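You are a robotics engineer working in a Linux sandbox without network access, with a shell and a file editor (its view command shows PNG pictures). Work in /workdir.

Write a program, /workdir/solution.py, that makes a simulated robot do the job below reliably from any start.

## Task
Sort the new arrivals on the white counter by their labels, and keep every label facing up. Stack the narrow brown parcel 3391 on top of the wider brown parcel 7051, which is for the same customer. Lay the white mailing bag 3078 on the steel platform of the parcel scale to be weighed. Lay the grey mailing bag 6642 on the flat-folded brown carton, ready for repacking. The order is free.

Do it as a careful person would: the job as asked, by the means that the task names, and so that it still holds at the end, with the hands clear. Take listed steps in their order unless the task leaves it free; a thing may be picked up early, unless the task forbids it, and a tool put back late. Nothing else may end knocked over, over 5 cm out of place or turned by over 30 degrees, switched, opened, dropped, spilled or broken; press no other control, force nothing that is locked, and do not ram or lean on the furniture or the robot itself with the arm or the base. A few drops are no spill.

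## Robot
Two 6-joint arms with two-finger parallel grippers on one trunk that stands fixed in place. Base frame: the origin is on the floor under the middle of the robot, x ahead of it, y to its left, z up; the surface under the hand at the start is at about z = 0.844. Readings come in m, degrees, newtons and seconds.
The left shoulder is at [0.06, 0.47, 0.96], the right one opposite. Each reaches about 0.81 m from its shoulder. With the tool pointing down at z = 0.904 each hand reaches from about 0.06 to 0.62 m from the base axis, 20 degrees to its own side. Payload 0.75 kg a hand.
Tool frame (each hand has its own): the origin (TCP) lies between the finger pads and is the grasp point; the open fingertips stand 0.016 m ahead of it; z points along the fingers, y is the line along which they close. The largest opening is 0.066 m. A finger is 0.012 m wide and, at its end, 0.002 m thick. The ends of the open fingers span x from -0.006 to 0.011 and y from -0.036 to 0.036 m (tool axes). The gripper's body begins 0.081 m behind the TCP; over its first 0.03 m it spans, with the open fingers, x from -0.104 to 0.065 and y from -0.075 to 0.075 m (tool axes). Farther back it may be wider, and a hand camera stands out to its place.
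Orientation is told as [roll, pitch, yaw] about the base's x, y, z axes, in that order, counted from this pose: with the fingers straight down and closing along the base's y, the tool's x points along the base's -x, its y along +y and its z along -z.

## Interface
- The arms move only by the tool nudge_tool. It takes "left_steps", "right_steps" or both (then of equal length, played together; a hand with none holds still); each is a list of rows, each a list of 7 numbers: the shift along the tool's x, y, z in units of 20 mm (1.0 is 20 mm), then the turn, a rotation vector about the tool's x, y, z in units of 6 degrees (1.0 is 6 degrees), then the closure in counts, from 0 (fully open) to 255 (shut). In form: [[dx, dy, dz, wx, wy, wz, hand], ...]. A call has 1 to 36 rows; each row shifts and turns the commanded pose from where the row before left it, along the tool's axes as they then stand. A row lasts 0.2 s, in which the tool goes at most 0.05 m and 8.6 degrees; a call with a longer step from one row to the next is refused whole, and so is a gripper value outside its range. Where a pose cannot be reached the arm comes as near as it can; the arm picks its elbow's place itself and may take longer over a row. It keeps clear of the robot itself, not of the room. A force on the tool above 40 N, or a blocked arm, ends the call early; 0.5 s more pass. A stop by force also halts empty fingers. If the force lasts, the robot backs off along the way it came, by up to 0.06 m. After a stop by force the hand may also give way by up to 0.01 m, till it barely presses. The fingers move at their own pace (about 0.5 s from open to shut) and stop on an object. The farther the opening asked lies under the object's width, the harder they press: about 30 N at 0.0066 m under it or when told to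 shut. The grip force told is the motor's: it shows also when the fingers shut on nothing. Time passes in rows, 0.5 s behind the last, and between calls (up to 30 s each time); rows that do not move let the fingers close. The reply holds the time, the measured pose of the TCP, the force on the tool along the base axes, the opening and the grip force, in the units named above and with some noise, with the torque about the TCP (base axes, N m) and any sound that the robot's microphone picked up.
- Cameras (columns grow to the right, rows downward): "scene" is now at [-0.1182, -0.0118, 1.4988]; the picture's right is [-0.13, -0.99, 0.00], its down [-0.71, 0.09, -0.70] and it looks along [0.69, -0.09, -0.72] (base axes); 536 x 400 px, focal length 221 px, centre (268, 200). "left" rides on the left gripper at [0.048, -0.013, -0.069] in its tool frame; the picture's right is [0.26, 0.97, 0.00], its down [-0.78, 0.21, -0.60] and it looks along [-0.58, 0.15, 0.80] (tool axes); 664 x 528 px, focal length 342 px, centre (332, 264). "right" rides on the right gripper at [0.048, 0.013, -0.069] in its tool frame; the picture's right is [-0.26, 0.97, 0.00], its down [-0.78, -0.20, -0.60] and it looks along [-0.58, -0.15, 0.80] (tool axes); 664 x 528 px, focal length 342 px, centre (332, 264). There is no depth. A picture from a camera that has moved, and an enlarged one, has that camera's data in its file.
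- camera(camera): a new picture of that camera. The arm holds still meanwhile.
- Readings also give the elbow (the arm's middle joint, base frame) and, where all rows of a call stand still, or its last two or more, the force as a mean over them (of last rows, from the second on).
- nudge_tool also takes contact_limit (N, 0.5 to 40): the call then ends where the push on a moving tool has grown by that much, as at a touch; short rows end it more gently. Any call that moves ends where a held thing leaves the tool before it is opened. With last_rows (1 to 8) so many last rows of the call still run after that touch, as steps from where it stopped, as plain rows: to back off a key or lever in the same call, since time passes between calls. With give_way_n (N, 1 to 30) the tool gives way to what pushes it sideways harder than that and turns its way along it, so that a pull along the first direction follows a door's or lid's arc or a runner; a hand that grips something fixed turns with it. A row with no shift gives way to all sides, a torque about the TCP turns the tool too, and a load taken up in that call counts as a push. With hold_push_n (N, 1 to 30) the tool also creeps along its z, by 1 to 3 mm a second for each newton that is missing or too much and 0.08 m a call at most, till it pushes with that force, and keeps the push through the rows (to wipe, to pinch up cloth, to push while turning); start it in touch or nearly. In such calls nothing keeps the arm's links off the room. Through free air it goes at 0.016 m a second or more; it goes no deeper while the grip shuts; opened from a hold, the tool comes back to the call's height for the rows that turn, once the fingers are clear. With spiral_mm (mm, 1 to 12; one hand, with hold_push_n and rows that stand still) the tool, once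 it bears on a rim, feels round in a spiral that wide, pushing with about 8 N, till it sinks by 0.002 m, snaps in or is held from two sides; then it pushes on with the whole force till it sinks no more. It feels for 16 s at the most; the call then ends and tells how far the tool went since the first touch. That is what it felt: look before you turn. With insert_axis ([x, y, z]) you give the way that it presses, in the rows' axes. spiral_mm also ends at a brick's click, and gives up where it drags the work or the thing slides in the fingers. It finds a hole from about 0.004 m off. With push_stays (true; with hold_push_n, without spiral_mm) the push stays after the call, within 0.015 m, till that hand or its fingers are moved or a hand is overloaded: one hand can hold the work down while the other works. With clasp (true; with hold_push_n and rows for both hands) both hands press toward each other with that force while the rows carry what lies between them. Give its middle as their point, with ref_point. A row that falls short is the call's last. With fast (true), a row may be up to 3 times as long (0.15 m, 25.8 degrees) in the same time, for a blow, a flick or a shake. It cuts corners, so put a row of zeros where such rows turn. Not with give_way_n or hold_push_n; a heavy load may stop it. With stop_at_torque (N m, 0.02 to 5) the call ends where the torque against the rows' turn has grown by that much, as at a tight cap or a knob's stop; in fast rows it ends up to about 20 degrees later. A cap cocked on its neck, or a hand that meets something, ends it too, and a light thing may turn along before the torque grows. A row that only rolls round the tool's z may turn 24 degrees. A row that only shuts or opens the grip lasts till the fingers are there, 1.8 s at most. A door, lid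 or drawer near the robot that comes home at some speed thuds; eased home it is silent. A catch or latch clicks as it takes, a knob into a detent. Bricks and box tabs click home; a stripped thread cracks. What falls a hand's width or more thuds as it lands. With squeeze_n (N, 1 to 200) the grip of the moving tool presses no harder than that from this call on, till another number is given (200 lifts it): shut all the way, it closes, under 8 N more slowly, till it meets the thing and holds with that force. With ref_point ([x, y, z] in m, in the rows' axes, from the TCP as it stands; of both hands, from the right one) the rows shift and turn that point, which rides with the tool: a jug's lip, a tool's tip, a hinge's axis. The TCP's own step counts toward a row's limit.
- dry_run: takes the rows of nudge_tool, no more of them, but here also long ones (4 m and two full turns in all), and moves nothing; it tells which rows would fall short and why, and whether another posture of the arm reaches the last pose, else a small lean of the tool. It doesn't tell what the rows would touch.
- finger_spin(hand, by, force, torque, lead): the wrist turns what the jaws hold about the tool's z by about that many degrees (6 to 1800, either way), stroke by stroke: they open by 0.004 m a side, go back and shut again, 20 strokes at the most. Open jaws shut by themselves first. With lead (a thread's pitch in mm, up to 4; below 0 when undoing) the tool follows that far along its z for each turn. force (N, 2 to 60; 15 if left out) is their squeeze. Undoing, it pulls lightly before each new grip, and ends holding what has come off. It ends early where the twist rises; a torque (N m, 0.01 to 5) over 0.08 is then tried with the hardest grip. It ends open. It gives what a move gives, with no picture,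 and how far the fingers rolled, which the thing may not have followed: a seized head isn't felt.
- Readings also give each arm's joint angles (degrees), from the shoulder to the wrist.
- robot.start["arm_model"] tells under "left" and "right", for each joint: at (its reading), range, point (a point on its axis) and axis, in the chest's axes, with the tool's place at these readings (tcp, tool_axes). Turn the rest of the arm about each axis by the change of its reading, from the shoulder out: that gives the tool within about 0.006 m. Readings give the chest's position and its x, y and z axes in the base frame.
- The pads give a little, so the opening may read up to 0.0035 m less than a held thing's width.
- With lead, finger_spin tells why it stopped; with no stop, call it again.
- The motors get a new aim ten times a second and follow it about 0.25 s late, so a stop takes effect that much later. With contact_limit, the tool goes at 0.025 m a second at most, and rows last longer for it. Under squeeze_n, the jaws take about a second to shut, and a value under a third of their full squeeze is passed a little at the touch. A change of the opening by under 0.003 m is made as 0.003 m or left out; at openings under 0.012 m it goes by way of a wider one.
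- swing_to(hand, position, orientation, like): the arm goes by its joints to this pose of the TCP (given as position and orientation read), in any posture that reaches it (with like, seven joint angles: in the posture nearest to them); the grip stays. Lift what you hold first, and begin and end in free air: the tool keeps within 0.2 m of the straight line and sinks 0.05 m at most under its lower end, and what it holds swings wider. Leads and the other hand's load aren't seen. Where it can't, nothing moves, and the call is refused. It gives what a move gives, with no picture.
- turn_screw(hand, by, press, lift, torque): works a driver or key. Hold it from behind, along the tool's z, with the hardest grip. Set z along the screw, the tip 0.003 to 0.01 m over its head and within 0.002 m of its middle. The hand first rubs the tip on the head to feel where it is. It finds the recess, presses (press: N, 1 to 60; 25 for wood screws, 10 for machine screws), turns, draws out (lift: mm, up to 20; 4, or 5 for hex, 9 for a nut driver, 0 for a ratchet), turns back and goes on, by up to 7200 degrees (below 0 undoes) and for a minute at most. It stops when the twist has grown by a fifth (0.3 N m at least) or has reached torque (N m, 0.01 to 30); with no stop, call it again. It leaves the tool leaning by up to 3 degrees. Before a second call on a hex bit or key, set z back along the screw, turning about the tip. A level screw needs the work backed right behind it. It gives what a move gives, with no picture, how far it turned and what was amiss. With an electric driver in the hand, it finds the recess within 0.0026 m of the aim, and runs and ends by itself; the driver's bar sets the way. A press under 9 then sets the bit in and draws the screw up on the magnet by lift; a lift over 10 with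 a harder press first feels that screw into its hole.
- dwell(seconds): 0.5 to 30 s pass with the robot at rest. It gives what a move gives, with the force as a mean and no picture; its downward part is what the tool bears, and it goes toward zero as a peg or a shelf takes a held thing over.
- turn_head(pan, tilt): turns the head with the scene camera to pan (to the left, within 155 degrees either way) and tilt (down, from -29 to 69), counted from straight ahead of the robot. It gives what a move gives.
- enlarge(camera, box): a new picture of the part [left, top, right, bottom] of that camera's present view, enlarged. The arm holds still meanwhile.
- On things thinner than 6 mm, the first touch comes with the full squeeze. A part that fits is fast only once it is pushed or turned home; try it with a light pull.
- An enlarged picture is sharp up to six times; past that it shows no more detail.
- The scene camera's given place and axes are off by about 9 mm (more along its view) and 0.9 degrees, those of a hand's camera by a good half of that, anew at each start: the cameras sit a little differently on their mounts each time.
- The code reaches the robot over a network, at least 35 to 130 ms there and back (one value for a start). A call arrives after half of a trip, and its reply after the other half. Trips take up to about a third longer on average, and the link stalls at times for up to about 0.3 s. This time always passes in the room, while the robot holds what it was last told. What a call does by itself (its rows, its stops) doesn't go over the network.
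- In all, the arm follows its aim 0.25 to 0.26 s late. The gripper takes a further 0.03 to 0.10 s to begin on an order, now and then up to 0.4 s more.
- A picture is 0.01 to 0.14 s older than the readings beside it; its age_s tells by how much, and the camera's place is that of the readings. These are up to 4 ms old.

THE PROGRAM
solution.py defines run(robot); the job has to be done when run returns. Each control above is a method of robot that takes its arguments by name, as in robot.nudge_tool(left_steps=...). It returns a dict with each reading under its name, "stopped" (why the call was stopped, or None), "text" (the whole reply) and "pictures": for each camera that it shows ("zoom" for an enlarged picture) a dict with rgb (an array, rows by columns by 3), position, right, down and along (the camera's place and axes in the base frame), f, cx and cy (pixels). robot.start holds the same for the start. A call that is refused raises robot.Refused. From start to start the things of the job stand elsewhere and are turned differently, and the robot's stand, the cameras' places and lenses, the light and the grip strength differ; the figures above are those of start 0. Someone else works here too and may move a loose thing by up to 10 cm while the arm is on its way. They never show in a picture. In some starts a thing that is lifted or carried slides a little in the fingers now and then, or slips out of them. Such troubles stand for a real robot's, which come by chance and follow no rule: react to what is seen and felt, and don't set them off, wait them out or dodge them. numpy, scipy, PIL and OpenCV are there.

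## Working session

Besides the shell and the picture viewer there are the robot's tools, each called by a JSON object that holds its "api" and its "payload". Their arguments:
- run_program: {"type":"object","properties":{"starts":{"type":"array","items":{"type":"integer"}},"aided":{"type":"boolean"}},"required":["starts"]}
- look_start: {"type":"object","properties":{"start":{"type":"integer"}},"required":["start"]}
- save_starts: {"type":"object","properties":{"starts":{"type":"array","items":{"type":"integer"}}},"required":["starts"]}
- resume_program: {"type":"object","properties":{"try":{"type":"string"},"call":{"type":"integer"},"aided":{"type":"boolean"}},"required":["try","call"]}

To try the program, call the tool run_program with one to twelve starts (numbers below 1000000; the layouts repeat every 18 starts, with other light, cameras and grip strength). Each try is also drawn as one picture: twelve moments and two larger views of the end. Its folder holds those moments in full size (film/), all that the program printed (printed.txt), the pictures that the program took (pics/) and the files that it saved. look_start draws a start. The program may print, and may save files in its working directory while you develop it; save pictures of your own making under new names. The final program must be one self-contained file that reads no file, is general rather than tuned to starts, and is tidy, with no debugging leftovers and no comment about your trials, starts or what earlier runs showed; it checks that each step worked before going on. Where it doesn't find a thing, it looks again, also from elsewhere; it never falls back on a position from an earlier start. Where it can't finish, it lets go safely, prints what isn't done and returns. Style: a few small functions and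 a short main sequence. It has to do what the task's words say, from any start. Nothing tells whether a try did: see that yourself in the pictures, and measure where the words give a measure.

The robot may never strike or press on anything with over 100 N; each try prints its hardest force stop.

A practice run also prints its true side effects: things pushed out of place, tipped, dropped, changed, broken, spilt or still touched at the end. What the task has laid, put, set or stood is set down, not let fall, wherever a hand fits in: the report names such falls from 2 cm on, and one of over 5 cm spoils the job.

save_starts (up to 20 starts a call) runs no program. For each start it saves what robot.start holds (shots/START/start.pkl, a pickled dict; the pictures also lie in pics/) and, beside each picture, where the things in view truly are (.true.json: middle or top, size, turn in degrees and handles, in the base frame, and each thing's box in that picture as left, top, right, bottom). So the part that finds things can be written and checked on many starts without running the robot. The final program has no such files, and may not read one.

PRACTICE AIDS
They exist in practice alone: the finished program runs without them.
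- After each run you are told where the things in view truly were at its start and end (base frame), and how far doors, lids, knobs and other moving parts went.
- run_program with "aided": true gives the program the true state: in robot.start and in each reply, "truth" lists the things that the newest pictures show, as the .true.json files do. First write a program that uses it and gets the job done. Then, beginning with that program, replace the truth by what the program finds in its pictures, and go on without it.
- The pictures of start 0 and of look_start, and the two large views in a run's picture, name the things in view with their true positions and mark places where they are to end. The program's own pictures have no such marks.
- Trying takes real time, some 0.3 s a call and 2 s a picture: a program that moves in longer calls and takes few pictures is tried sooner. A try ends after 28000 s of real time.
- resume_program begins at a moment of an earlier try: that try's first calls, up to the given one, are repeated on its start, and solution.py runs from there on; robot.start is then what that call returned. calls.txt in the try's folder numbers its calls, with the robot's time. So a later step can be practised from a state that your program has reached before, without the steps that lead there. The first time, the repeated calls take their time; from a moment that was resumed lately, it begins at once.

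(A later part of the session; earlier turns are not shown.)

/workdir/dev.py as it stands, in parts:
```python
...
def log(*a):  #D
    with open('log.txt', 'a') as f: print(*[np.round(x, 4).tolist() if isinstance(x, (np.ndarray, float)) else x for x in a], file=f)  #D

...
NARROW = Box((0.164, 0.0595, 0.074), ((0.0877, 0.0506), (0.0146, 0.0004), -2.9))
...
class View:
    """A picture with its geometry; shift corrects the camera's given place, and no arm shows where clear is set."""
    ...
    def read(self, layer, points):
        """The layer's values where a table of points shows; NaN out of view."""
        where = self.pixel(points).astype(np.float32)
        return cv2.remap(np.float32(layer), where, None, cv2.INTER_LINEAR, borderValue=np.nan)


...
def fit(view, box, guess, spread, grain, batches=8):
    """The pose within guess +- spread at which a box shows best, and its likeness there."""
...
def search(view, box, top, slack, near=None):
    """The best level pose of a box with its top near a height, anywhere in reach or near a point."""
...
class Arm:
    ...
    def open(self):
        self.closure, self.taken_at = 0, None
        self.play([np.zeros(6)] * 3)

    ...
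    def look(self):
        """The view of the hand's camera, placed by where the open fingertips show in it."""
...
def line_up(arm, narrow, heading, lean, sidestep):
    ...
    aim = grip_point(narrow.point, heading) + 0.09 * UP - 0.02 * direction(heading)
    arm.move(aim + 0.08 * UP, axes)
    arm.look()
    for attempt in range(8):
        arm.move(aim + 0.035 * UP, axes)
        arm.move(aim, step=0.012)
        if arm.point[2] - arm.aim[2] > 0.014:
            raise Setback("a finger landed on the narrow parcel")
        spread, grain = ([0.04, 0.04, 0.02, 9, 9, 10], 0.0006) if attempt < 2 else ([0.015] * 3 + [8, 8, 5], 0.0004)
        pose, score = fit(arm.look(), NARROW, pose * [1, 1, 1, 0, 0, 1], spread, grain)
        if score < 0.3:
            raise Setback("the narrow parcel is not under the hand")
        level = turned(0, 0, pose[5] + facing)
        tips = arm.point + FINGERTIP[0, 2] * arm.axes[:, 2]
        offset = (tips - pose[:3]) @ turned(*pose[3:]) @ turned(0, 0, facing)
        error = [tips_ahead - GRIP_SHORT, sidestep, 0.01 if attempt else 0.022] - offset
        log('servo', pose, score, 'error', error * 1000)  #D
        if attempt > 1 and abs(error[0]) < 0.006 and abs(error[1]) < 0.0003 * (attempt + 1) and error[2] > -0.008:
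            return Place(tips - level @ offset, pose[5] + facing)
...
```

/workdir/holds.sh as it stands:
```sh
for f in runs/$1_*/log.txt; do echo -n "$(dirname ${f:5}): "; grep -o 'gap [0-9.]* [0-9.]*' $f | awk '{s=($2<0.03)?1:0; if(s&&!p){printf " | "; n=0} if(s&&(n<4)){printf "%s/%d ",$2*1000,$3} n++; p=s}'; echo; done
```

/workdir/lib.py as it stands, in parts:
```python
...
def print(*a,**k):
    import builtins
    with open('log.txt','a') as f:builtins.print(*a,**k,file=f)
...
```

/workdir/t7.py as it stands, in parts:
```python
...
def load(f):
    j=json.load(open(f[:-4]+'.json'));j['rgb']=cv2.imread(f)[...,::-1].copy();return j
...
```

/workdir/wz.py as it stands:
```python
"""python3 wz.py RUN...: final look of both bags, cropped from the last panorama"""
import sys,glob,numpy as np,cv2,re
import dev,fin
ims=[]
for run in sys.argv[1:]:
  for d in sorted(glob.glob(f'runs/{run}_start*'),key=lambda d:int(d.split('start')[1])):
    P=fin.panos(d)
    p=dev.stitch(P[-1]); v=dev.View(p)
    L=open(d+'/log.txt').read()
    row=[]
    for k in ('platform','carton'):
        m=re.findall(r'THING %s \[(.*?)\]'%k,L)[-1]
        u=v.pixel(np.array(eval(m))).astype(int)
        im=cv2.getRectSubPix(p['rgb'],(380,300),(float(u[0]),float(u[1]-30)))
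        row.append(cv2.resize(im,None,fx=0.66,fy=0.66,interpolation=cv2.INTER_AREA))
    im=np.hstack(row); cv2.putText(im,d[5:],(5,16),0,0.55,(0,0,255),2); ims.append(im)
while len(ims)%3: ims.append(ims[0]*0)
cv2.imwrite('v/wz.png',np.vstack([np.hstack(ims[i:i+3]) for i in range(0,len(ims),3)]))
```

{"api": "run_program", "payload": {"starts": [30041,30059,30095,116,40004,40022,40016,40018,40019,40020,40002,40003]}}

```text
start 30041: the program ran to its end; ended at 167 s after 143 calls; force stops 0; side effects: none; picture: runs/039_start30041/film.png
truly, at the start (base frame, m): parcel middle [0.409, -0.015, 0.881], turned -24.0 degrees; parcel middle [0.63, 0.013, 0.891], turned 10.0 degrees; mailing bag middle [0.674, 0.249, 0.854]; scale platform top [0.449, 0.28, 0.888], turned -90.0 degrees; mailing bag middle [0.689, -0.283, 0.855]; flat-folded carton middle [0.467, -0.418, 0.847], turned -95.0 degrees; scale tare key middle [0.304, 0.2, 0.877], slid to -0.0 (shut 0.0, open 0.002); parcel scale middle [0.42, 0.28, 0.866], turned -90.0 degrees; scale power switch middle [0.305, 0.365, 0.879], turned to 12.0 degrees (shut -12.0, open 12.0)
truly, at the end (base frame, m): parcel middle [0.631, 0.01, 0.976], turned 48.0 degrees; parcel middle [0.63, 0.013, 0.891], turned 10.0 degrees; mailing bag middle [0.439, 0.282, 0.908]; scale platform top [0.449, 0.28, 0.888], turned -90.0 degrees; mailing bag middle [0.474, -0.408, 0.876]; flat-folded carton middle [0.467, -0.418, 0.847], turned -95.0 degrees; scale power switch middle [0.305, 0.365, 0.879], turned to 12.0 degrees (shut -12.0, open 12.0); parcel scale middle [0.42, 0.28, 0.866], turned -90.0 degrees; scale tare key middle [0.304, 0.2, 0.877], slid to -0.0 (shut 0.0, open 0.002)
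truly, parts that move: scale tare key slides from 0 (shut) to 2 (open) mm: -0 at the start, -0 to -0 on the way, -0 at the end; scale power switch turns from -12 (shut) to 12 (open) degrees: 12 at the start, 12 to 12 on the way, 12 at the end
All sorted.

start 30059: the program ran to its end; ended at 151 s after 132 calls; force stops 0; side effects: none; picture: runs/039_start30059/film.png
truly, at the start (base frame, m): parcel middle [0.409, -0.015, 0.881], turned -24.0 degrees; parcel middle [0.63, 0.013, 0.891], turned 10.0 degrees; mailing bag middle [0.674, 0.248, 0.854]; scale platform top [0.449, 0.28, 0.888], turned -90.0 degrees; mailing bag middle [0.689, -0.283, 0.855]; flat-folded carton middle [0.467, -0.418, 0.847], turned -95.0 degrees; scale tare key middle [0.304, 0.2, 0.877], slid to -0.0 (shut 0.0, open 0.002); parcel scale middle [0.42, 0.28, 0.866], turned -90.0 degrees; scale power switch middle [0.305, 0.365, 0.879], turned to 12.0 degrees (shut -12.0, open 12.0)
truly, at the end (base frame, m): parcel middle [0.636, 0.004, 0.976], turned 51.0 degrees; parcel middle [0.63, 0.013, 0.891], turned 10.0 degrees; mailing bag middle [0.451, 0.275, 0.909]; scale platform top [0.449, 0.28, 0.888], turned -90.0 degrees; mailing bag middle [0.465, -0.405, 0.874]; flat-folded carton middle [0.467, -0.418, 0.847], turned -95.0 degrees; scale power switch middle [0.305, 0.365, 0.879], turned to 12.0 degrees (shut -12.0, open 12.0); parcel scale middle [0.42, 0.28, 0.866], turned -90.0 degrees; scale tare key middle [0.304, 0.2, 0.877], slid to -0.0 (shut 0.0, open 0.002)
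truly, parts that move: scale tare key slides from 0 (shut) to 2 (open) mm: -0 at the start, -0 to -0 on the way, -0 at the end; scale power switch turns from -12 (shut) to 12 (open) degrees: 12 at the start, 12 to 12 on the way, 12 at the end
All sorted.

start 30095: the program ran to its end; ended at 159 s after 142 calls; force stops 0; side effects: none; picture: runs/039_start30095/film.png
truly, at the start (base frame, m): parcel middle [0.409, -0.015, 0.881], turned -24.0 degrees; parcel middle [0.63, 0.013, 0.891], turned 10.0 degrees; mailing bag middle [0.674, 0.249, 0.854]; scale platform top [0.449, 0.28, 0.888], turned -90.0 degrees; mailing bag middle [0.689, -0.283, 0.855]; flat-folded carton middle [0.467, -0.418, 0.847], turned -95.0 degrees; scale tare key middle [0.304, 0.2, 0.877], slid to -0.0 (shut 0.0, open 0.002); parcel scale middle [0.42, 0.28, 0.866], turned -90.0 degrees; scale power switch middle [0.305, 0.365, 0.879], turned to 12.0 degrees (shut -12.0, open 12.0)
truly, at the end (base frame, m): parcel middle [0.642, 0.008, 0.976], turned 51.0 degrees; parcel middle [0.63, 0.013, 0.891], turned 10.0 degrees; mailing bag middle [0.453, 0.282, 0.908]; scale platform top [0.449, 0.28, 0.888], turned -90.0 degrees; mailing bag middle [0.465, -0.413, 0.874]; flat-folded carton middle [0.466, -0.418, 0.847], turned -95.0 degrees; scale power switch middle [0.305, 0.365, 0.879], turned to 12.0 degrees (shut -12.0, open 12.0); parcel scale middle [0.42, 0.28, 0.866], turned -90.0 degrees; scale tare key middle [0.304, 0.2, 0.877], slid to -0.0 (shut 0.0, open 0.002)
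truly, parts that move: scale tare key slides from 0 (shut) to 2 (open) mm: -0 at the start, -0 to -0 on the way, -0 at the end; scale power switch turns from -12 (shut) to 12 (open) degrees: 12 at the start, 12 to 12 on the way, 12 at the end
All sorted.

start 116: the program ran to its end; ended at 188 s after 170 calls; force stops 0; side effects: none; picture: runs/039_start116/film.png
truly, at the start (base frame, m): parcel middle [0.395, -0.016, 0.881], turned 44.0 degrees; parcel middle [0.619, -0.05, 0.891], turned 52.0 degrees; mailing bag middle [0.624, 0.198, 0.854]; scale platform top [0.399, 0.23, 0.888], turned -90.0 degrees; mailing bag middle [0.641, -0.33, 0.857]; flat-folded carton middle [0.38, -0.37, 0.847], turned -90.0 degrees; scale tare key middle [0.254, 0.15, 0.877], slid to -0.0 (shut 0.0, open 0.002); parcel scale middle [0.37, 0.23, 0.866], turned -90.0 degrees; scale power switch middle [0.255, 0.315, 0.879], turned to 12.0 degrees (shut -12.0, open 12.0)
truly, at the end (base frame, m): parcel middle [0.613, -0.042, 0.976], turned -54.0 degrees; parcel middle [0.619, -0.05, 0.891], turned 52.0 degrees; mailing bag middle [0.376, 0.226, 0.907]; scale platform top [0.399, 0.23, 0.888], turned -90.0 degrees; mailing bag middle [0.392, -0.363, 0.877]; flat-folded carton middle [0.38, -0.37, 0.847], turned -90.0 degrees; scale power switch middle [0.255, 0.315, 0.879], turned to 12.0 degrees (shut -12.0, open 12.0); parcel scale middle [0.37, 0.23, 0.866], turned -90.0 degrees; scale tare key middle [0.254, 0.15, 0.877], slid to -0.0 (shut 0.0, open 0.002)
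truly, parts that move: scale tare key slides from 0 (shut) to 2 (open) mm: -0 at the start, -0 to -0 on the way, -0 at the end; scale power switch turns from -12 (shut) to 12 (open) degrees: 12 at the start, 12 to 12 on the way, 12 at the end
Looking again: the narrow parcel is not under the hand
All sorted.

start 40004: the program ran to its end; ended at 166 s after 146 calls; force stops 0; side effects: none; picture: runs/039_start40004/film.png
truly, at the start (base frame, m): parcel middle [0.395, -0.016, 0.881], turned 44.0 degrees; parcel middle [0.619, -0.05, 0.891], turned 52.0 degrees; mailing bag middle [0.624, 0.199, 0.854]; scale platform top [0.399, 0.23, 0.888], turned -90.0 degrees; mailing bag middle [0.641, -0.33, 0.857]; flat-folded carton middle [0.38, -0.37, 0.847], turned -90.0 degrees; scale tare key middle [0.254, 0.15, 0.877], slid to -0.0 (shut 0.0, open 0.002); parcel scale middle [0.37, 0.23, 0.866], turned -90.0 degrees; scale power switch middle [0.255, 0.315, 0.879], turned to 12.0 degrees (shut -12.0, open 12.0)
truly, at the end (base frame, m): parcel middle [0.615, -0.047, 0.976], turned -73.0 degrees; parcel middle [0.619, -0.05, 0.891], turned 52.0 degrees; mailing bag middle [0.419, 0.216, 0.908]; scale platform top [0.399, 0.23, 0.888], turned -90.0 degrees; mailing bag middle [0.379, -0.363, 0.88]; flat-folded carton middle [0.38, -0.37, 0.847], turned -90.0 degrees; scale power switch middle [0.255, 0.315, 0.879], turned to 12.0 degrees (shut -12.0, open 12.0); parcel scale middle [0.37, 0.23, 0.866], turned -90.0 degrees; scale tare key middle [0.254, 0.15, 0.877], slid to -0.0 (shut 0.0, open 0.002)
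truly, parts that move: scale tare key slides from 0 (shut) to 2 (open) mm: -0 at the start, -0 to -0 on the way, -0 at the end; scale power switch turns from -12 (shut) to 12 (open) degrees: 12 at the start, 12 to 12 on the way, 12 at the end
All sorted.

start 40022: the program ran to its end; ended at 185 s after 172 calls; force stops 0; side effects: none; picture: runs/039_start40022/film.png
truly, at the start (base frame, m): parcel middle [0.395, -0.016, 0.881], turned 44.0 degrees; parcel middle [0.619, -0.05, 0.891], turned 52.0 degrees; mailing bag middle [0.624, 0.199, 0.854]; scale platform top [0.399, 0.23, 0.888], turned -90.0 degrees; mailing bag middle [0.641, -0.33, 0.857]; flat-folded carton middle [0.38, -0.37, 0.847], turned -90.0 degrees; scale tare key middle [0.254, 0.15, 0.877], slid to -0.0 (shut 0.0, open 0.002); parcel scale middle [0.37, 0.23, 0.866], turned -90.0 degrees; scale power switch middle [0.255, 0.315, 0.879], turned to 12.0 degrees (shut -12.0, open 12.0)
truly, at the end (base frame, m): parcel middle [0.608, -0.043, 0.976], turned -73.0 degrees; parcel middle [0.619, -0.05, 0.891], turned 52.0 degrees; mailing bag middle [0.399, 0.222, 0.905]; scale platform top [0.399, 0.23, 0.888], turned -90.0 degrees; mailing bag middle [0.39, -0.383, 0.881]; flat-folded carton middle [0.38, -0.37, 0.847], turned -90.0 degrees; scale power switch middle [0.255, 0.315, 0.879], turned to 12.0 degrees (shut -12.0, open 12.0); parcel scale middle [0.37, 0.23, 0.866], turned -90.0 degrees; scale tare key middle [0.254, 0.15, 0.877], slid to -0.0 (shut 0.0, open 0.002)
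truly, parts that move: scale tare key slides from 0 (shut) to 2 (open) mm: -0 at the start, -0 to -0 on the way, -0 at the end; scale power switch turns from -12 (shut) to 12 (open) degrees: 12 at the start, 12 to 12 on the way, 12 at the end
Looking again: the narrow parcel is not under the hand
All sorted.

start 40016: the program ran to its end; ended at 167 s after 162 calls; force stops 0; side effects: none; picture: runs/039_start40016/film.png
truly, at the start (base frame, m): parcel middle [0.309, -0.114, 0.881], turned 157.0 degrees; parcel middle [0.531, -0.09, 0.891], turned 164.0 degrees; mailing bag middle [0.624, 0.148, 0.854]; scale platform top [0.399, 0.18, 0.888], turned -90.0 degrees; mailing bag middle [0.638, -0.382, 0.855]; flat-folded carton middle [0.413, -0.419, 0.847], turned -85.0 degrees; scale tare key middle [0.254, 0.1, 0.877], slid to -0.0 (shut 0.0, open 0.002); parcel scale middle [0.37, 0.18, 0.866], turned -90.0 degrees; scale power switch middle [0.255, 0.265, 0.879], turned to 12.0 degrees (shut -12.0, open 12.0)
truly, at the end (base frame, m): parcel middle [0.535, -0.088, 0.976], turned 165.0 degrees; parcel middle [0.533, -0.09, 0.891], turned 165.0 degrees; mailing bag middle [0.408, 0.169, 0.914]; scale platform top [0.399, 0.18, 0.888], turned -90.0 degrees; mailing bag middle [0.416, -0.402, 0.874]; flat-folded carton middle [0.413, -0.419, 0.847], turned -85.0 degrees; scale power switch middle [0.255, 0.265, 0.879], turned to 12.0 degrees (shut -12.0, open 12.0); parcel scale middle [0.37, 0.18, 0.866], turned -90.0 degrees; scale tare key middle [0.254, 0.1, 0.877], slid to -0.0 (shut 0.0, open 0.002)
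truly, parts that move: scale tare key slides from 0 (shut) to 2 (open) mm: -0 at the start, -0 to -0 on the way, -0 at the end; scale power switch turns from -12 (shut) to 12 (open) degrees: 12 at the start, 12 to 12 on the way, 12 at the end
Looking again: the narrow parcel is not under the hand
All sorted.

start 40018: the program ran to its end; ended at 149 s after 136 calls; force stops 0; side effects: none; picture: runs/039_start40018/film.png
truly, at the start (base frame, m): parcel middle [0.396, -0.112, 0.881], turned 135.0 degrees; parcel middle [0.592, -0.085, 0.891], turned -172.0 degrees; mailing bag middle [0.624, 0.148, 0.854]; scale platform top [0.399, 0.18, 0.888], turned -90.0 degrees; mailing bag middle [0.641, -0.38, 0.857]; flat-folded carton middle [0.38, -0.42, 0.847], turned -90.0 degrees; scale tare key middle [0.254, 0.1, 0.877], slid to -0.0 (shut 0.0, open 0.002); parcel scale middle [0.37, 0.18, 0.866], turned -90.0 degrees; scale power switch middle [0.255, 0.265, 0.879], turned to 12.0 degrees (shut -12.0, open 12.0)
truly, at the end (base frame, m): parcel middle [0.595, -0.085, 0.976], turned 141.0 degrees; parcel middle [0.592, -0.085, 0.891], turned -172.0 degrees; mailing bag middle [0.393, 0.175, 0.908]; scale platform top [0.399, 0.18, 0.888], turned -90.0 degrees; mailing bag middle [0.385, -0.397, 0.879]; flat-folded carton middle [0.38, -0.42, 0.847], turned -90.0 degrees; scale power switch middle [0.255, 0.265, 0.879], turned to 12.0 degrees (shut -12.0, open 12.0); parcel scale middle [0.37, 0.18, 0.866], turned -90.0 degrees; scale tare key middle [0.254, 0.1, 0.877], slid to -0.0 (shut 0.0, open 0.002)
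truly, parts that move: scale tare key slides from 0 (shut) to 2 (open) mm: -0 at the start, -0 to -0 on the way, -0 at the end; scale power switch turns from -12 (shut) to 12 (open) degrees: 12 at the start, 12 to 12 on the way, 12 at the end
All sorted.

start 40019: the program ran to its end; ended at 169 s after 155 calls; force stops 0; side effects: none; picture: runs/039_start40019/film.png
truly, at the start (base frame, m): parcel middle [0.369, 0.084, 0.881], turned 74.0 degrees; parcel middle [0.651, 0.141, 0.891], turned 88.0 degrees; mailing bag middle [0.674, 0.349, 0.854]; scale platform top [0.449, 0.38, 0.888], turned -90.0 degrees; mailing bag middle [0.688, -0.182, 0.855]; flat-folded carton middle [0.46, -0.226, 0.847], turned -86.0 degrees; scale tare key middle [0.304, 0.3, 0.877], slid to -0.0 (shut 0.0, open 0.002); parcel scale middle [0.42, 0.38, 0.866], turned -90.0 degrees; scale power switch middle [0.305, 0.465, 0.879], turned to 12.0 degrees (shut -12.0, open 12.0)
truly, at the end (base frame, m): parcel middle [0.658, 0.142, 0.976], turned 83.0 degrees; parcel middle [0.651, 0.141, 0.891], turned 88.0 degrees; mailing bag middle [0.41, 0.403, 0.907]; scale platform top [0.449, 0.38, 0.888], turned -90.0 degrees; mailing bag middle [0.48, -0.215, 0.876]; flat-folded carton middle [0.46, -0.226, 0.847], turned -86.0 degrees; scale power switch middle [0.305, 0.465, 0.879], turned to 12.0 degrees (shut -12.0, open 12.0); scale tare key middle [0.304, 0.3, 0.877], slid to -0.0 (shut 0.0, open 0.002); parcel scale middle [0.42, 0.38, 0.866], turned -90.0 degrees
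truly, parts that move: scale tare key slides from 0 (shut) to 2 (open) mm: -0 at the start, -0 to -0 on the way, -0 at the end; scale power switch turns from -12 (shut) to 12 (open) degrees: 12 at the start, 12 to 12 on the way, 12 at the end
Looking again: the narrow parcel is not under the hand
All sorted.

start 40020: the program ran to its end; ended at 212 s after 200 calls; force stops 0; side effects: none; picture: runs/039_start40020/film.png
truly, at the start (base frame, m): parcel middle [0.393, 0.126, 0.881], turned 58.0 degrees; parcel middle [0.66, 0.112, 0.891], turned 47.0 degrees; mailing bag middle [0.624, 0.348, 0.854]; scale platform top [0.399, 0.38, 0.888], turned -90.0 degrees; mailing bag middle [0.638, -0.182, 0.855]; flat-folded carton middle [0.394, -0.308, 0.847], turned -90.0 degrees; scale tare key middle [0.254, 0.3, 0.877], slid to -0.0 (shut 0.0, open 0.002); parcel scale middle [0.37, 0.38, 0.866], turned -90.0 degrees; scale power switch middle [0.255, 0.465, 0.879], turned to 12.0 degrees (shut -12.0, open 12.0)
truly, at the end (base frame, m): parcel middle [0.666, 0.118, 0.976], turned 57.0 degrees; parcel middle [0.66, 0.112, 0.891], turned 47.0 degrees; mailing bag middle [0.409, 0.382, 0.914]; scale platform top [0.399, 0.38, 0.888], turned -90.0 degrees; mailing bag middle [0.429, -0.297, 0.874]; flat-folded carton middle [0.394, -0.308, 0.847], turned -90.0 degrees; scale power switch middle [0.255, 0.465, 0.879], turned to 12.0 degrees (shut -12.0, open 12.0); parcel scale middle [0.37, 0.38, 0.866], turned -90.0 degrees; scale tare key middle [0.254, 0.3, 0.877], slid to -0.0 (shut 0.0, open 0.002)
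truly, parts that move: scale tare key slides from 0 (shut) to 2 (open) mm: -0 at the start, -0 to -0 on the way, -0 at the end; scale power switch turns from -12 (shut) to 12 (open) degrees: 12 at the start, 12 to 12 on the way, 12 at the end
Looking again: stopped in row 4 (left hand): the held thing left the tool; the commanded pose is now the measured one
Looking again: the narrow parcel is not under the hand
All sorted.

start 40002: the program ran to its end; ended at 150 s after 138 calls; force stops 0; side effects: none; picture: runs/039_start40002/film.png
truly, at the start (base frame, m): parcel middle [0.393, 0.126, 0.881], turned 58.0 degrees; parcel middle [0.66, 0.112, 0.891], turned 47.0 degrees; mailing bag middle [0.624, 0.348, 0.854]; scale platform top [0.399, 0.38, 0.888], turned -90.0 degrees; mailing bag middle [0.638, -0.182, 0.855]; flat-folded carton middle [0.394, -0.308, 0.847], turned -90.0 degrees; scale tare key middle [0.254, 0.3, 0.877], slid to -0.0 (shut 0.0, open 0.002); parcel scale middle [0.37, 0.38, 0.866], turned -90.0 degrees; scale power switch middle [0.255, 0.465, 0.879], turned to 12.0 degrees (shut -12.0, open 12.0)
truly, at the end (base frame, m): parcel middle [0.66, 0.12, 0.976], turned 60.0 degrees; parcel middle [0.66, 0.112, 0.891], turned 47.0 degrees; mailing bag middle [0.431, 0.381, 0.915]; scale platform top [0.399, 0.38, 0.888], turned -90.0 degrees; mailing bag middle [0.42, -0.298, 0.877]; flat-folded carton middle [0.394, -0.308, 0.847], turned -90.0 degrees; scale power switch middle [0.255, 0.465, 0.879], turned to 12.0 degrees (shut -12.0, open 12.0); parcel scale middle [0.37, 0.38, 0.866], turned -90.0 degrees; scale tare key middle [0.254, 0.3, 0.877], slid to -0.0 (shut 0.0, open 0.002)
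truly, parts that move: scale tare key slides from 0 (shut) to 2 (open) mm: -0 at the start, -0 to -0 on the way, -0 at the end; scale power switch turns from -12 (shut) to 12 (open) degrees: 12 at the start, 12 to 12 on the way, 12 at the end
All sorted.

start 40003: the program ran to its end; ended at 148 s after 136 calls; force stops 0; side effects: none; picture: runs/039_start40003/film.png
truly, at the start (base frame, m): parcel middle [0.403, 0.067, 0.881], turned -96.0 degrees; parcel middle [0.655, 0.071, 0.891], turned 1.0 degrees; mailing bag middle [0.624, 0.298, 0.854]; scale platform top [0.399, 0.33, 0.888], turned -90.0 degrees; mailing bag middle [0.638, -0.232, 0.855]; flat-folded carton middle [0.392, -0.323, 0.847], turned -94.0 degrees; scale tare key middle [0.254, 0.25, 0.877], slid to -0.0 (shut 0.0, open 0.002); parcel scale middle [0.37, 0.33, 0.866], turned -90.0 degrees; scale power switch middle [0.255, 0.415, 0.879], turned to 12.0 degrees (shut -12.0, open 12.0)
truly, at the end (base frame, m): parcel middle [0.658, 0.08, 0.976], turned -140.0 degrees; parcel middle [0.655, 0.071, 0.891], turned 1.0 degrees; mailing bag middle [0.411, 0.339, 0.906]; scale platform top [0.399, 0.33, 0.888], turned -90.0 degrees; mailing bag middle [0.401, -0.306, 0.874]; flat-folded carton middle [0.392, -0.323, 0.847], turned -94.0 degrees; scale power switch middle [0.255, 0.415, 0.879], turned to 12.0 degrees (shut -12.0, open 12.0); parcel scale middle [0.37, 0.33, 0.866], turned -90.0 degrees; scale tare key middle [0.254, 0.25, 0.877], slid to -0.0 (shut 0.0, open 0.002)
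truly, parts that move: scale tare key slides from 0 (shut) to 2 (open) mm: -0 at the start, -0 to -0 on the way, -0 at the end; scale power switch turns from -12 (shut) to 12 (open) degrees: 12 at the start, 12 to 12 on the way, 12 at the end
All sorted.
```

```bash
cd /workdir && python3 wz.py 039; bash holds.sh 039; for s in 116 40022 40016 40019 40020; do echo $s; grep -E "THING narrow|SETBACK" runs/039_start$s/log.txt | cut -c1-80 | head -6; done
```

```text
039_start116:  | 16.1/24 11.8/22 11.8/22 11.8/21  | 14.3/23 13.3/25 13.3/25 13.6/24 
039_start30041:  | 11.6/30 11.1/29 11/29 10.8/28  | 17.8/30 11.9/27 12.1/28 11.9/27 
039_start30059:  | 11.8/28 12.2/27 11.8/28 11.8/27  | 22.6/26 21.5/23 20.4/25 20.4/25 
039_start30095:  | 9.4/25 9.4/27 9.7/27 9.7/27  | 20.4/27 11.3/26 11.5/27 11.5/27 
039_start40002:  | 17.9/29 10.4/29 10.4/29 10.6/29  | 13.4/31 12.9/30 12.9/29 12.9/29 
039_start40003:  | 9/19 9.4/20 9/18 9/19  | 13.8/21 12.6/19 12.6/19 12.4/19 
039_start40004:  | 16.8/30 9.5/29 9.5/29 9.2/28  | 11.2/24 9.5/31 9.2/31 8.5/28 
039_start40016:  | 9.6/32 6.7/22 6/19 2.2/32  | 13.9/31 10.3/31 10.8/33 10.8/33 
039_start40018:  | 12.2/31 11.6/29 11.6/28 11.6/28  | 11.6/32 8.8/24 8.9/24 8.9/24 
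039_start40019:  | 10.9/32 10.1/32 10.1/32 10.1/32  | 13.6/29 11.2/21 11.5/22 11.5/23 
039_start40020:  | 19.1/0  | 12.1/31 11.3/29 11.3/28 10.9/28  | 12.1/28 11.7/27 12.1/27 11.7/27 
039_start40022:  | 12.2/26 12/25 12.2/26 10.8/23  | 11.4/27 9.7/27 9.7/27 9.1/27 
116
THING narrow [0.385, -0.0227, 0.918] 135.9034
SETBACK the narrow parcel is not under the hand
THING narrow [0.2886, -0.0035, 0.918] 136.4651
THING narrow [0.6102, -0.0401, 1.012] 39.1302
THING narrow [0.6104, -0.0399, 1.012] 39.2409
THING narrow [0.6098, -0.0402, 1.012] 38.9349
40022
THING narrow [0.403, -0.0182, 0.918] 135.0906
SETBACK the narrow parcel is not under the hand
THING narrow [0.3965, -0.0196, 0.918] 137.0713
THING narrow [0.6093, -0.0432, 1.012] 17.9568
THING narrow [0.6093, -0.0432, 1.012] 18.0493
THING narrow [0.6092, -0.0432, 1.012] 17.9277
40016
THING narrow [0.2985, -0.1102, 0.918] -112.089
SETBACK the narrow parcel is not under the hand
THING narrow [0.3874, -0.1174, 0.918] -111.7049
THING narrow [0.5414, -0.085, 1.012] -103.4689
THING narrow [0.5417, -0.085, 1.012] -103.5209
THING narrow [0.5415, -0.0851, 1.012] -103.5532
40019
THING narrow [0.3848, 0.0782, 0.918] 164.3584
SETBACK the narrow parcel is not under the hand
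THING narrow [0.4612, 0.1319, 0.918] 165.1377
THING narrow [0.6746, 0.146, 1.012] 173.038
THING narrow [0.6744, 0.1462, 1.012] 173.0706
THING narrow [0.6749, 0.1463, 1.012] -186.8283
40020
THING narrow [0.3834, 0.1223, 0.918] 148.1772
SETBACK stopped in row 4 (left hand): the held thing left the tool; the commande
THING narrow [0.3993, 0.1424, 0.918] -208.2389
SETBACK the narrow parcel is not under the hand
THING narrow [0.3357, 0.0735, 0.918] 152.2423
THING narrow [0.6841, 0.1229, 1.012] 147.7749
```

View /workdir/v/wz.png

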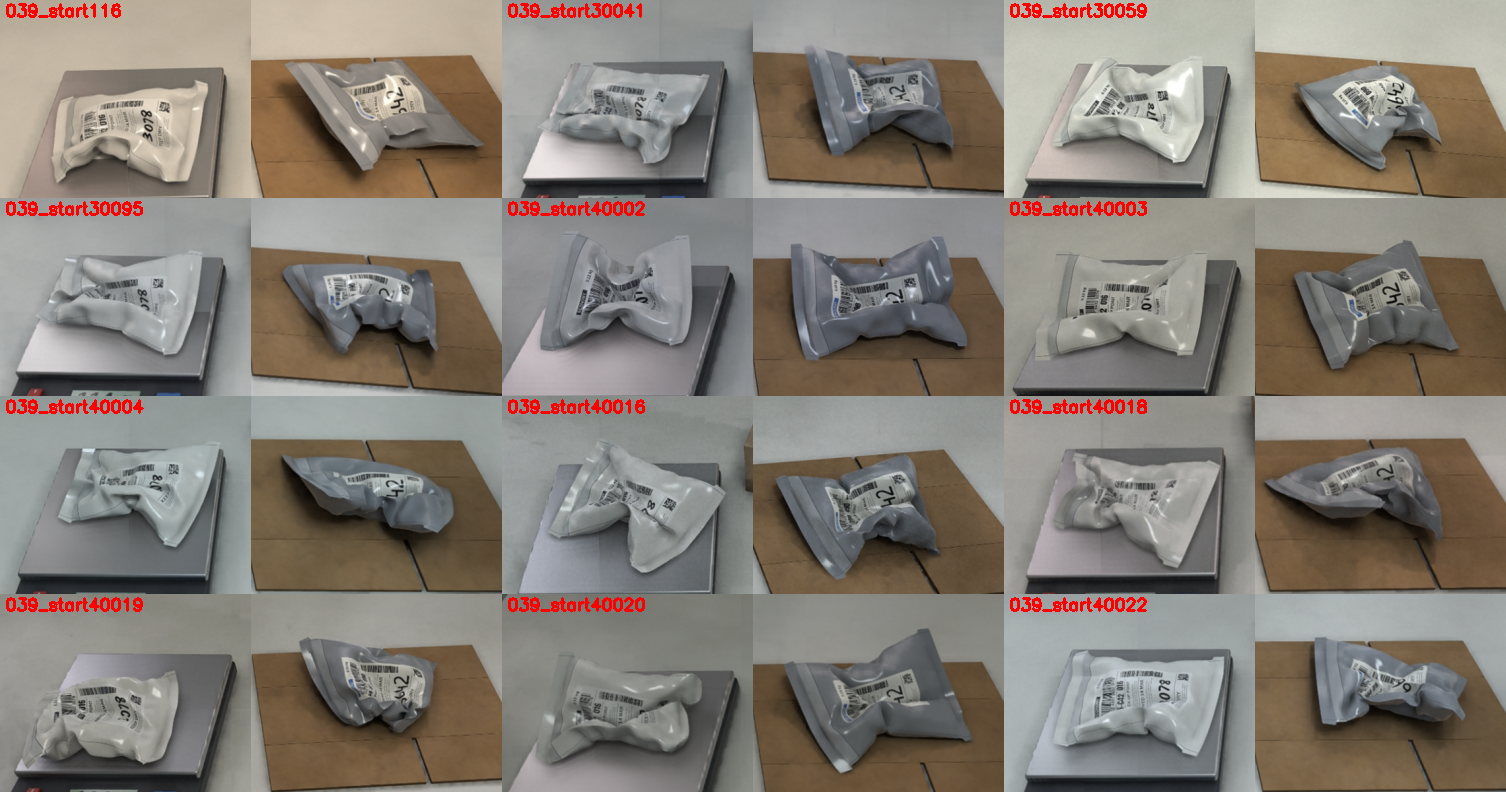

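```bash
cd /workdir && grep -n -B12 -m1 SETBACK runs/039_start40022/log.txt | cut -c1-220;  grep -E "^(plan|servo)" runs/039_start40022/log.txt | cut -c1-200; python3 ov.py 039_start40022 7 8 9
```

```text
33-look [-4.7013, 0.0395, 6.1254]
34-  r 22.8 aim [0.4112, -0.062, 1.025] err [0.6, -2.3, 6.6] [-0.1, -0.5, -0.1] F [4.0, 2.2, 6.5] gap 0.0659 0.0 q [33, 43, 0, 43, 50, 102, -95]  
35-  r 24.1 aim [0.4205, -0.0559, 0.99] err [0.9, -1.4, 5.5] [-0.1, -0.4, -0.1] F [0.7, 0.7, 4.4] gap 0.0659 0.1 q [33, 47, 0, 43, 49, 99, -98]  
36-look [-4.4913, -0.2269, 6.5831]
37-servo [0.3942, -0.0218, 0.9247, 4.1583, -0.6312, 133.4213] 0.6365 error [21.9119, -9.2909, -38.2486]
38-  r 25.2 aim [0.4054, -0.0384, 0.9868] err [1.7, -2.9, -0.3] [-0.5, -0.5, 0.1] F [-21.0, -15.3, -3.3] gap 0.0659 0.1 q [35, 48, 0, 43, 49, 99, -93]  
39-  r 26.4 aim [0.4122, -0.0336, 0.9518] err [1.1, -1.8, 3.4] [-0.3, -0.2, 0.1] F [-8.5, -8.4, 1.6] gap 0.0659 0.0 q [35, 51, 0, 42, 49, 96, -95]  
40-look [-4.3777, -0.4836, 6.0015]
41-servo [0.3573, 0.0077, 0.907, 1.5774, -7.7232, 130.4937] 0.4533 error [41.5536, 11.9711, -35.6117]
42-  r 27.7 aim [0.3761, -0.0098, 0.9511] err [3.8, -1.9, -18.7] [-1.9, 1.2, 0.1] F [22.4, 17.9, -2.5] gap 0.0659 0.0 q [38, 47, 0, 58, 54, 86, -100]  
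43-  r 28.9 aim [0.3761, -0.0098, 0.9161] err [3.4, -0.4, 8.3] [-0.5, 0.3, -0.5] F [15.2, 7.4, 12.9] gap 0.0659 0.0 q [38, 46, 0, 60, 55, 83, -103]  
44-look [-2.3529, -1.2763, 1.5855]
45:SETBACK the narrow parcel is not under the hand
plan (np.float64(1.482211983763433), 'right', np.float64(135.09059699006457), 50)
servo [0.3942, -0.0218, 0.9247, 4.1583, -0.6312, 133.4213] 0.6365 error [21.9119, -9.2909, -38.2486]
servo [0.3573, 0.0077, 0.907, 1.5774, -7.7232, 130.4937] 0.4533 error [41.5536, 11.9711, -35.6117]
plan (np.float64(1.500867901733043), 'right', np.float64(137.07129810666171), 50)
servo [0.3841, -0.0206, 0.9233, 3.9228, -0.6718, 135.35] 0.6434 error [26.3512, -9.4886, -36.1343]
servo [0.3841, -0.0178, 0.9225, 3.4582, -1.1394, 135.2659] 0.6238 error [3.1888, 1.2522, -16.6387]
servo [0.387, -0.0189, 0.923, 4.591, -1.1178, 135.4636] 0.5352 error [-3.4088, 1.3427, 0.4862]
servo [0.3904, -0.0208, 0.9229, 5.3824, -1.4395, 135.0876] 0.4803 error [-7.023, -3.3007, 7.8148]
servo [0.3862, -0.0191, 0.923, 4.8084, -1.1958, 135.1802] 0.591 error [4.8594, 1.0638, -7.0497]
```

View /workdir/v/a.png

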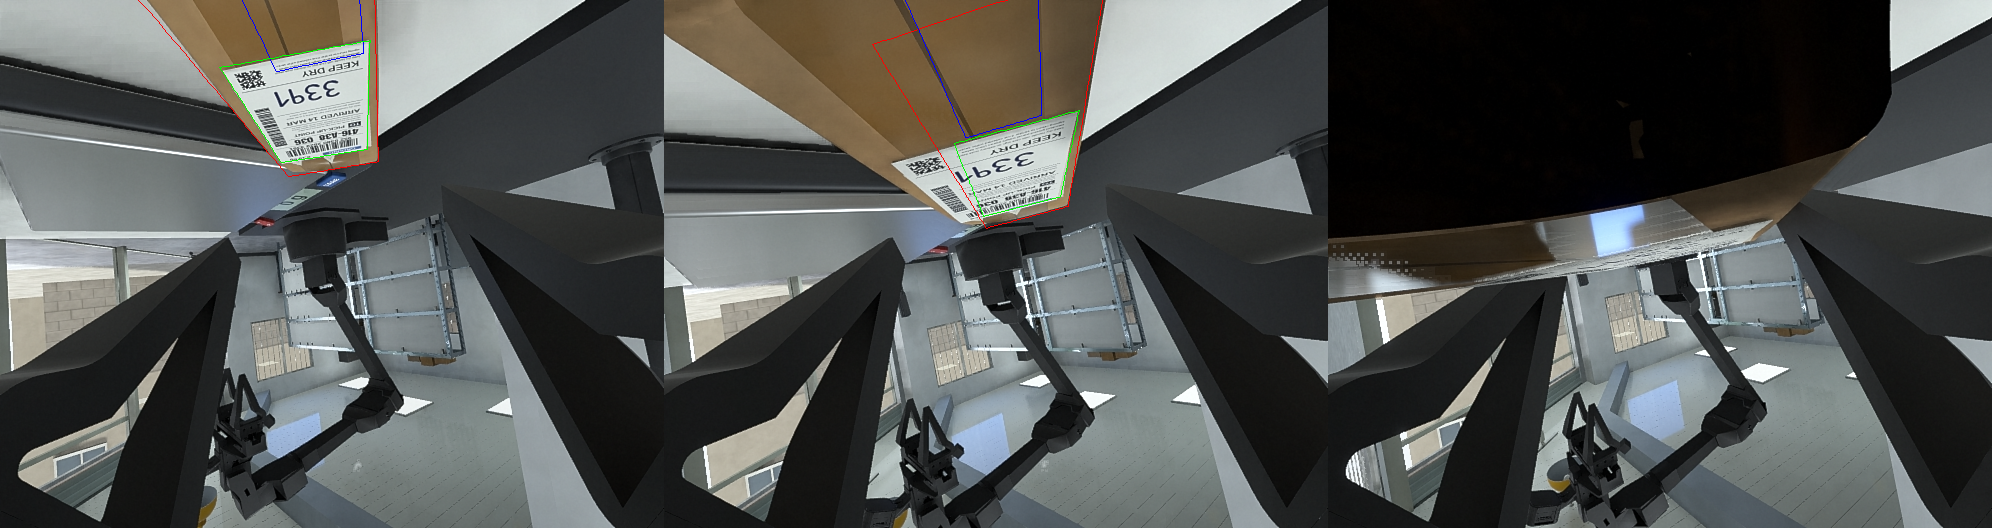

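```bash
cd /workdir && cat > sv.py <<'E'
import sys,glob,json,re,numpy as np,cv2,dev
from multiprocessing import Pool
LOC={'left':np.array([[0.26,0.97,0],[-0.78,0.21,-0.6],[-0.58,0.15,0.8]]),'right':np.array([[-0.26,0.97,0],[-0.78,-0.2,-0.6],[-0.58,-0.15,0.8]])}
def cases(d):
    L=open(d+'/log.txt').read().splitlines()
    pics=sorted([f for f in glob.glob(d+'/pics/*.png') if re.search('(left|right).png',f)],key=lambda f:int(f.split('/')[-1].split('_')[0]))
    br={s:cv2.imread(d+f'/pics/000_{s}.png').max(axis=2) for s in LOC}
    pics=pics[2:]; k=0; out=[]
    for i,l in enumerate(L):
        if l.startswith('THING narrow') and 'None' not in l:
            m=re.match(r'THING narrow (\[.*\]) (.*)',l); prev=np.array([*eval(m.group(1)),0,0,float(m.group(2))]); att=0
        if l.startswith('look'):
            f=pics[k]; k+=1; side='left' if 'left' in f else 'right'
            im=cv2.imread(f); br[side]=np.maximum(br[side],im.max(axis=2))
            if L[i+1].startswith('servo'):
                j=json.load(open(f[:-4]+'.json')); j['rgb']=im[...,::-1].copy()
                A=np.array([j['right'],j['down'],j['along']]).T@LOC[side]
                m=re.match(r'servo (\[.*?\]) (\S+)',L[i+1]); pose=np.array(eval(m.group(1)))
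                out.append((d,att,j,-A@np.array(eval(l[5:]))/1000,br[side]>110,prev,pose,float(m.group(2)))); prev=pose; att+=1
    return out
W,N=[0.04,0.04,0.02,9,9,10],[0.015]*3+[8,8,5]
def job(d):
    res=[]
    for d,att,j,sh,cl,prev,pose,sc in cases(d):
        if att>1: continue
        v=dev.View(j,sh,cl); g=prev*[1,1,1,0,0,1]
        a=dev.fit(v,dev.NARROW,g,W,0.0006); b=dev.fit(v,dev.NARROW,g,N,0.0006)
        res.append((d[5:],att,round(sc,2),round(a[1],2),round(b[1],2),np.round((a[0]-b[0])[:3]*1000),np.round((b[0]-prev)[:3]*1000)))
    return res
if __name__=='__main__':
    cv2.setNumThreads(1)
    with Pool(8) as p:
        R=sum(p.map(job,sorted(glob.glob('runs/03[5-9]_*'))),[])
    print(len(R))
    for r in R:
        if np.abs(r[5]).max()>5 or abs(r[2]-r[3])>0.05: print(*r)
    for att in (0,1): print(att,np.percentile([max(r[3],r[4]) for r in R if r[1]==att],[0,5,25,50,100]))
E
nproc; OMP_NUM_THREADS=1 timeout 560 python3 sv.py
```

```text
2
150
035_start110 0 0.46 0.51 0.3 [-13. -24.  20.] [-15.  15. -15.]
035_start110 1 0.51 0.57 0.57 [-0.  0. -0.] [ 3. -3. -3.]
035_start111 0 0.46 0.57 0.57 [-0.  0.  0.] [ 0. -6. 13.]
035_start111 1 0.41 0.54 0.54 [ 0. -0. -0.] [ 6.  7. -1.]
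035_start111 0 0.46 0.59 0.59 [-0. -0. -0.] [ 0. -6. 13.]
035_start111 1 0.41 0.53 0.53 [ 0. -0. -0.] [ 5.  6. -1.]
035_start113 0 0.65 0.65 0.58 [ 6. -2. -4.] [15.  0.  5.]
035_start114 0 0.57 0.57 0.49 [ 6. -2. -5.] [15. 15.  1.]
035_start114 1 0.4 0.43 0.17 [  4. -28. -10.] [ 10. -12.  10.]
035_start116 0 0.58 0.64 0.64 [-1.  0. -0.] [ 9. -1.  5.]
035_start116 1 0.57 0.63 0.63 [-0. -0. -0.] [1. 2. 0.]
035_start116 1 0.56 0.64 0.64 [ 0. -0.  0.] [3. 1. 1.]
035_start116 0 0.58 0.64 0.64 [-0.  0. -0.] [ 9. -0.  5.]
035_start116 1 0.57 0.64 0.64 [-0.  0. -0.] [2. 2. 1.]
035_start116 0 0.57 0.63 0.63 [-0.  0. -0.] [-3. -3.  6.]
035_start116 1 0.5 0.62 0.62 [-0.  0. -0.] [ 2.  2. -0.]
035_start116 0 0.57 0.63 0.63 [ 0. -0.  0.] [-3. -3.  6.]
035_start116 1 0.51 0.63 0.63 [-0.  0.  0.] [ 2.  2. -0.]
036_start113 0 0.65 0.65 0.58 [ 6. -2. -4.] [15.  0.  5.]
036_start119 1 0.31 0.31 0.13 [-46. -25.  11.] [11. -9.  6.]
036_start120 1 0.34 0.34 0.16 [-28. -51. -14.] [10. 12. 15.]
036_start124 1 0.33 0.31 0.22 [-24. -50. -10.] [14. 14. 10.]
037_start30041 0 0.6 0.6 0.41 [4. 9. 5.] [ -7. -15.  15.]
037_start30041 0 0.6 0.6 0.46 [2. 6. 4.] [ -5. -11.  15.]
037_start30041 0 0.59 0.59 0.43 [4. 8. 5.] [ -7. -15.  15.]
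037_start30041 0 0.59 0.59 0.44 [3. 7. 4.] [ -7. -14.  15.]
037_start30041 0 0.59 0.59 0.47 [3. 8. 4.] [ -7. -14.  15.]
037_start30059 0 0.53 0.53 0.45 [5. 9. 3.] [ -8. -12.  15.]
037_start30059 0 0.55 0.55 0.46 [3. 9. 4.] [ -6. -13.  15.]
037_start30083 0 0.65 0.65 0.53 [ 8. -3. -4.] [15. -3.  5.]
038_start113 0 0.65 0.65 0.57 [ 6. -2. -5.] [15.  0.  5.]
039_start116 1 0.41 0.41 0.17 [-28.  11.  -3.] [-12. -11.  14.]
039_start30059 0 0.54 0.54 0.5 [3. 6. 2.] [-5. -8. 15.]
039_start40020 0 0.57 0.57 0.49 [ 6. -2. -3.] [15. 14.  1.]
039_start40022 1 0.45 0.61 0.61 [-0.  0. -0.] [ 2.  2. -1.]
0 [0.36  0.408 0.5   0.55  0.66 ]
1 [0.31  0.402 0.48  0.51  0.65 ]
```

```bash
cd /workdir && python3 - <<'E'
s=open('dev.py').read()
a='''        spread, grain = ([0.04, 0.04, 0.02, 9, 9, 10], 0.0006) if attempt < 2 else ([0.015] * 3 + [8, 8, 5], 0.0004)
        pose, score = fit(arm.look(), NARROW, pose * [1, 1, 1, 0, 0, 1], spread, grain)
'''
b='''        spread = [0.015, 0.015, 0.01, 8, 8, 5] if attempt else [0.04, 0.04, 0.02, 9, 9, 10]
        pose, score = fit(arm.look(), NARROW, pose * [1, 1, 1, 0, 0, 1], spread, 0.0006 if attempt < 2 else 0.0004)
'''
assert a in s
s=s.replace(a,b)
open('dev.py','w').write(s)
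E
cp dev.py solution.py; grep -v '#D$' dev.py > /tmp/s.py; python3 -m pyflakes /tmp/s.py 2>&1 | head; awk 'length>120' /tmp/s.py; wc -l /tmp/s.py; sed -n 1,14p /tmp/s.py
```

```text
python3.13: No module named pyflakes
723 /tmp/s.py
"""Sort the parcels and mailing bags on the counter, keeping their labels up."""
from collections import Counter, namedtuple
from contextlib import suppress

import cv2
import numpy as np
from scipy.optimize import differential_evolution
from scipy.spatial.transform import Rotation

UP = np.array([0.0, 0.0, 1.0])
COUNTER = 0.844
PLATFORM = COUNTER + 0.044
# From the middle of the scale's platform to the row of its keys and display.
KEYS_AHEAD = 0.145
```

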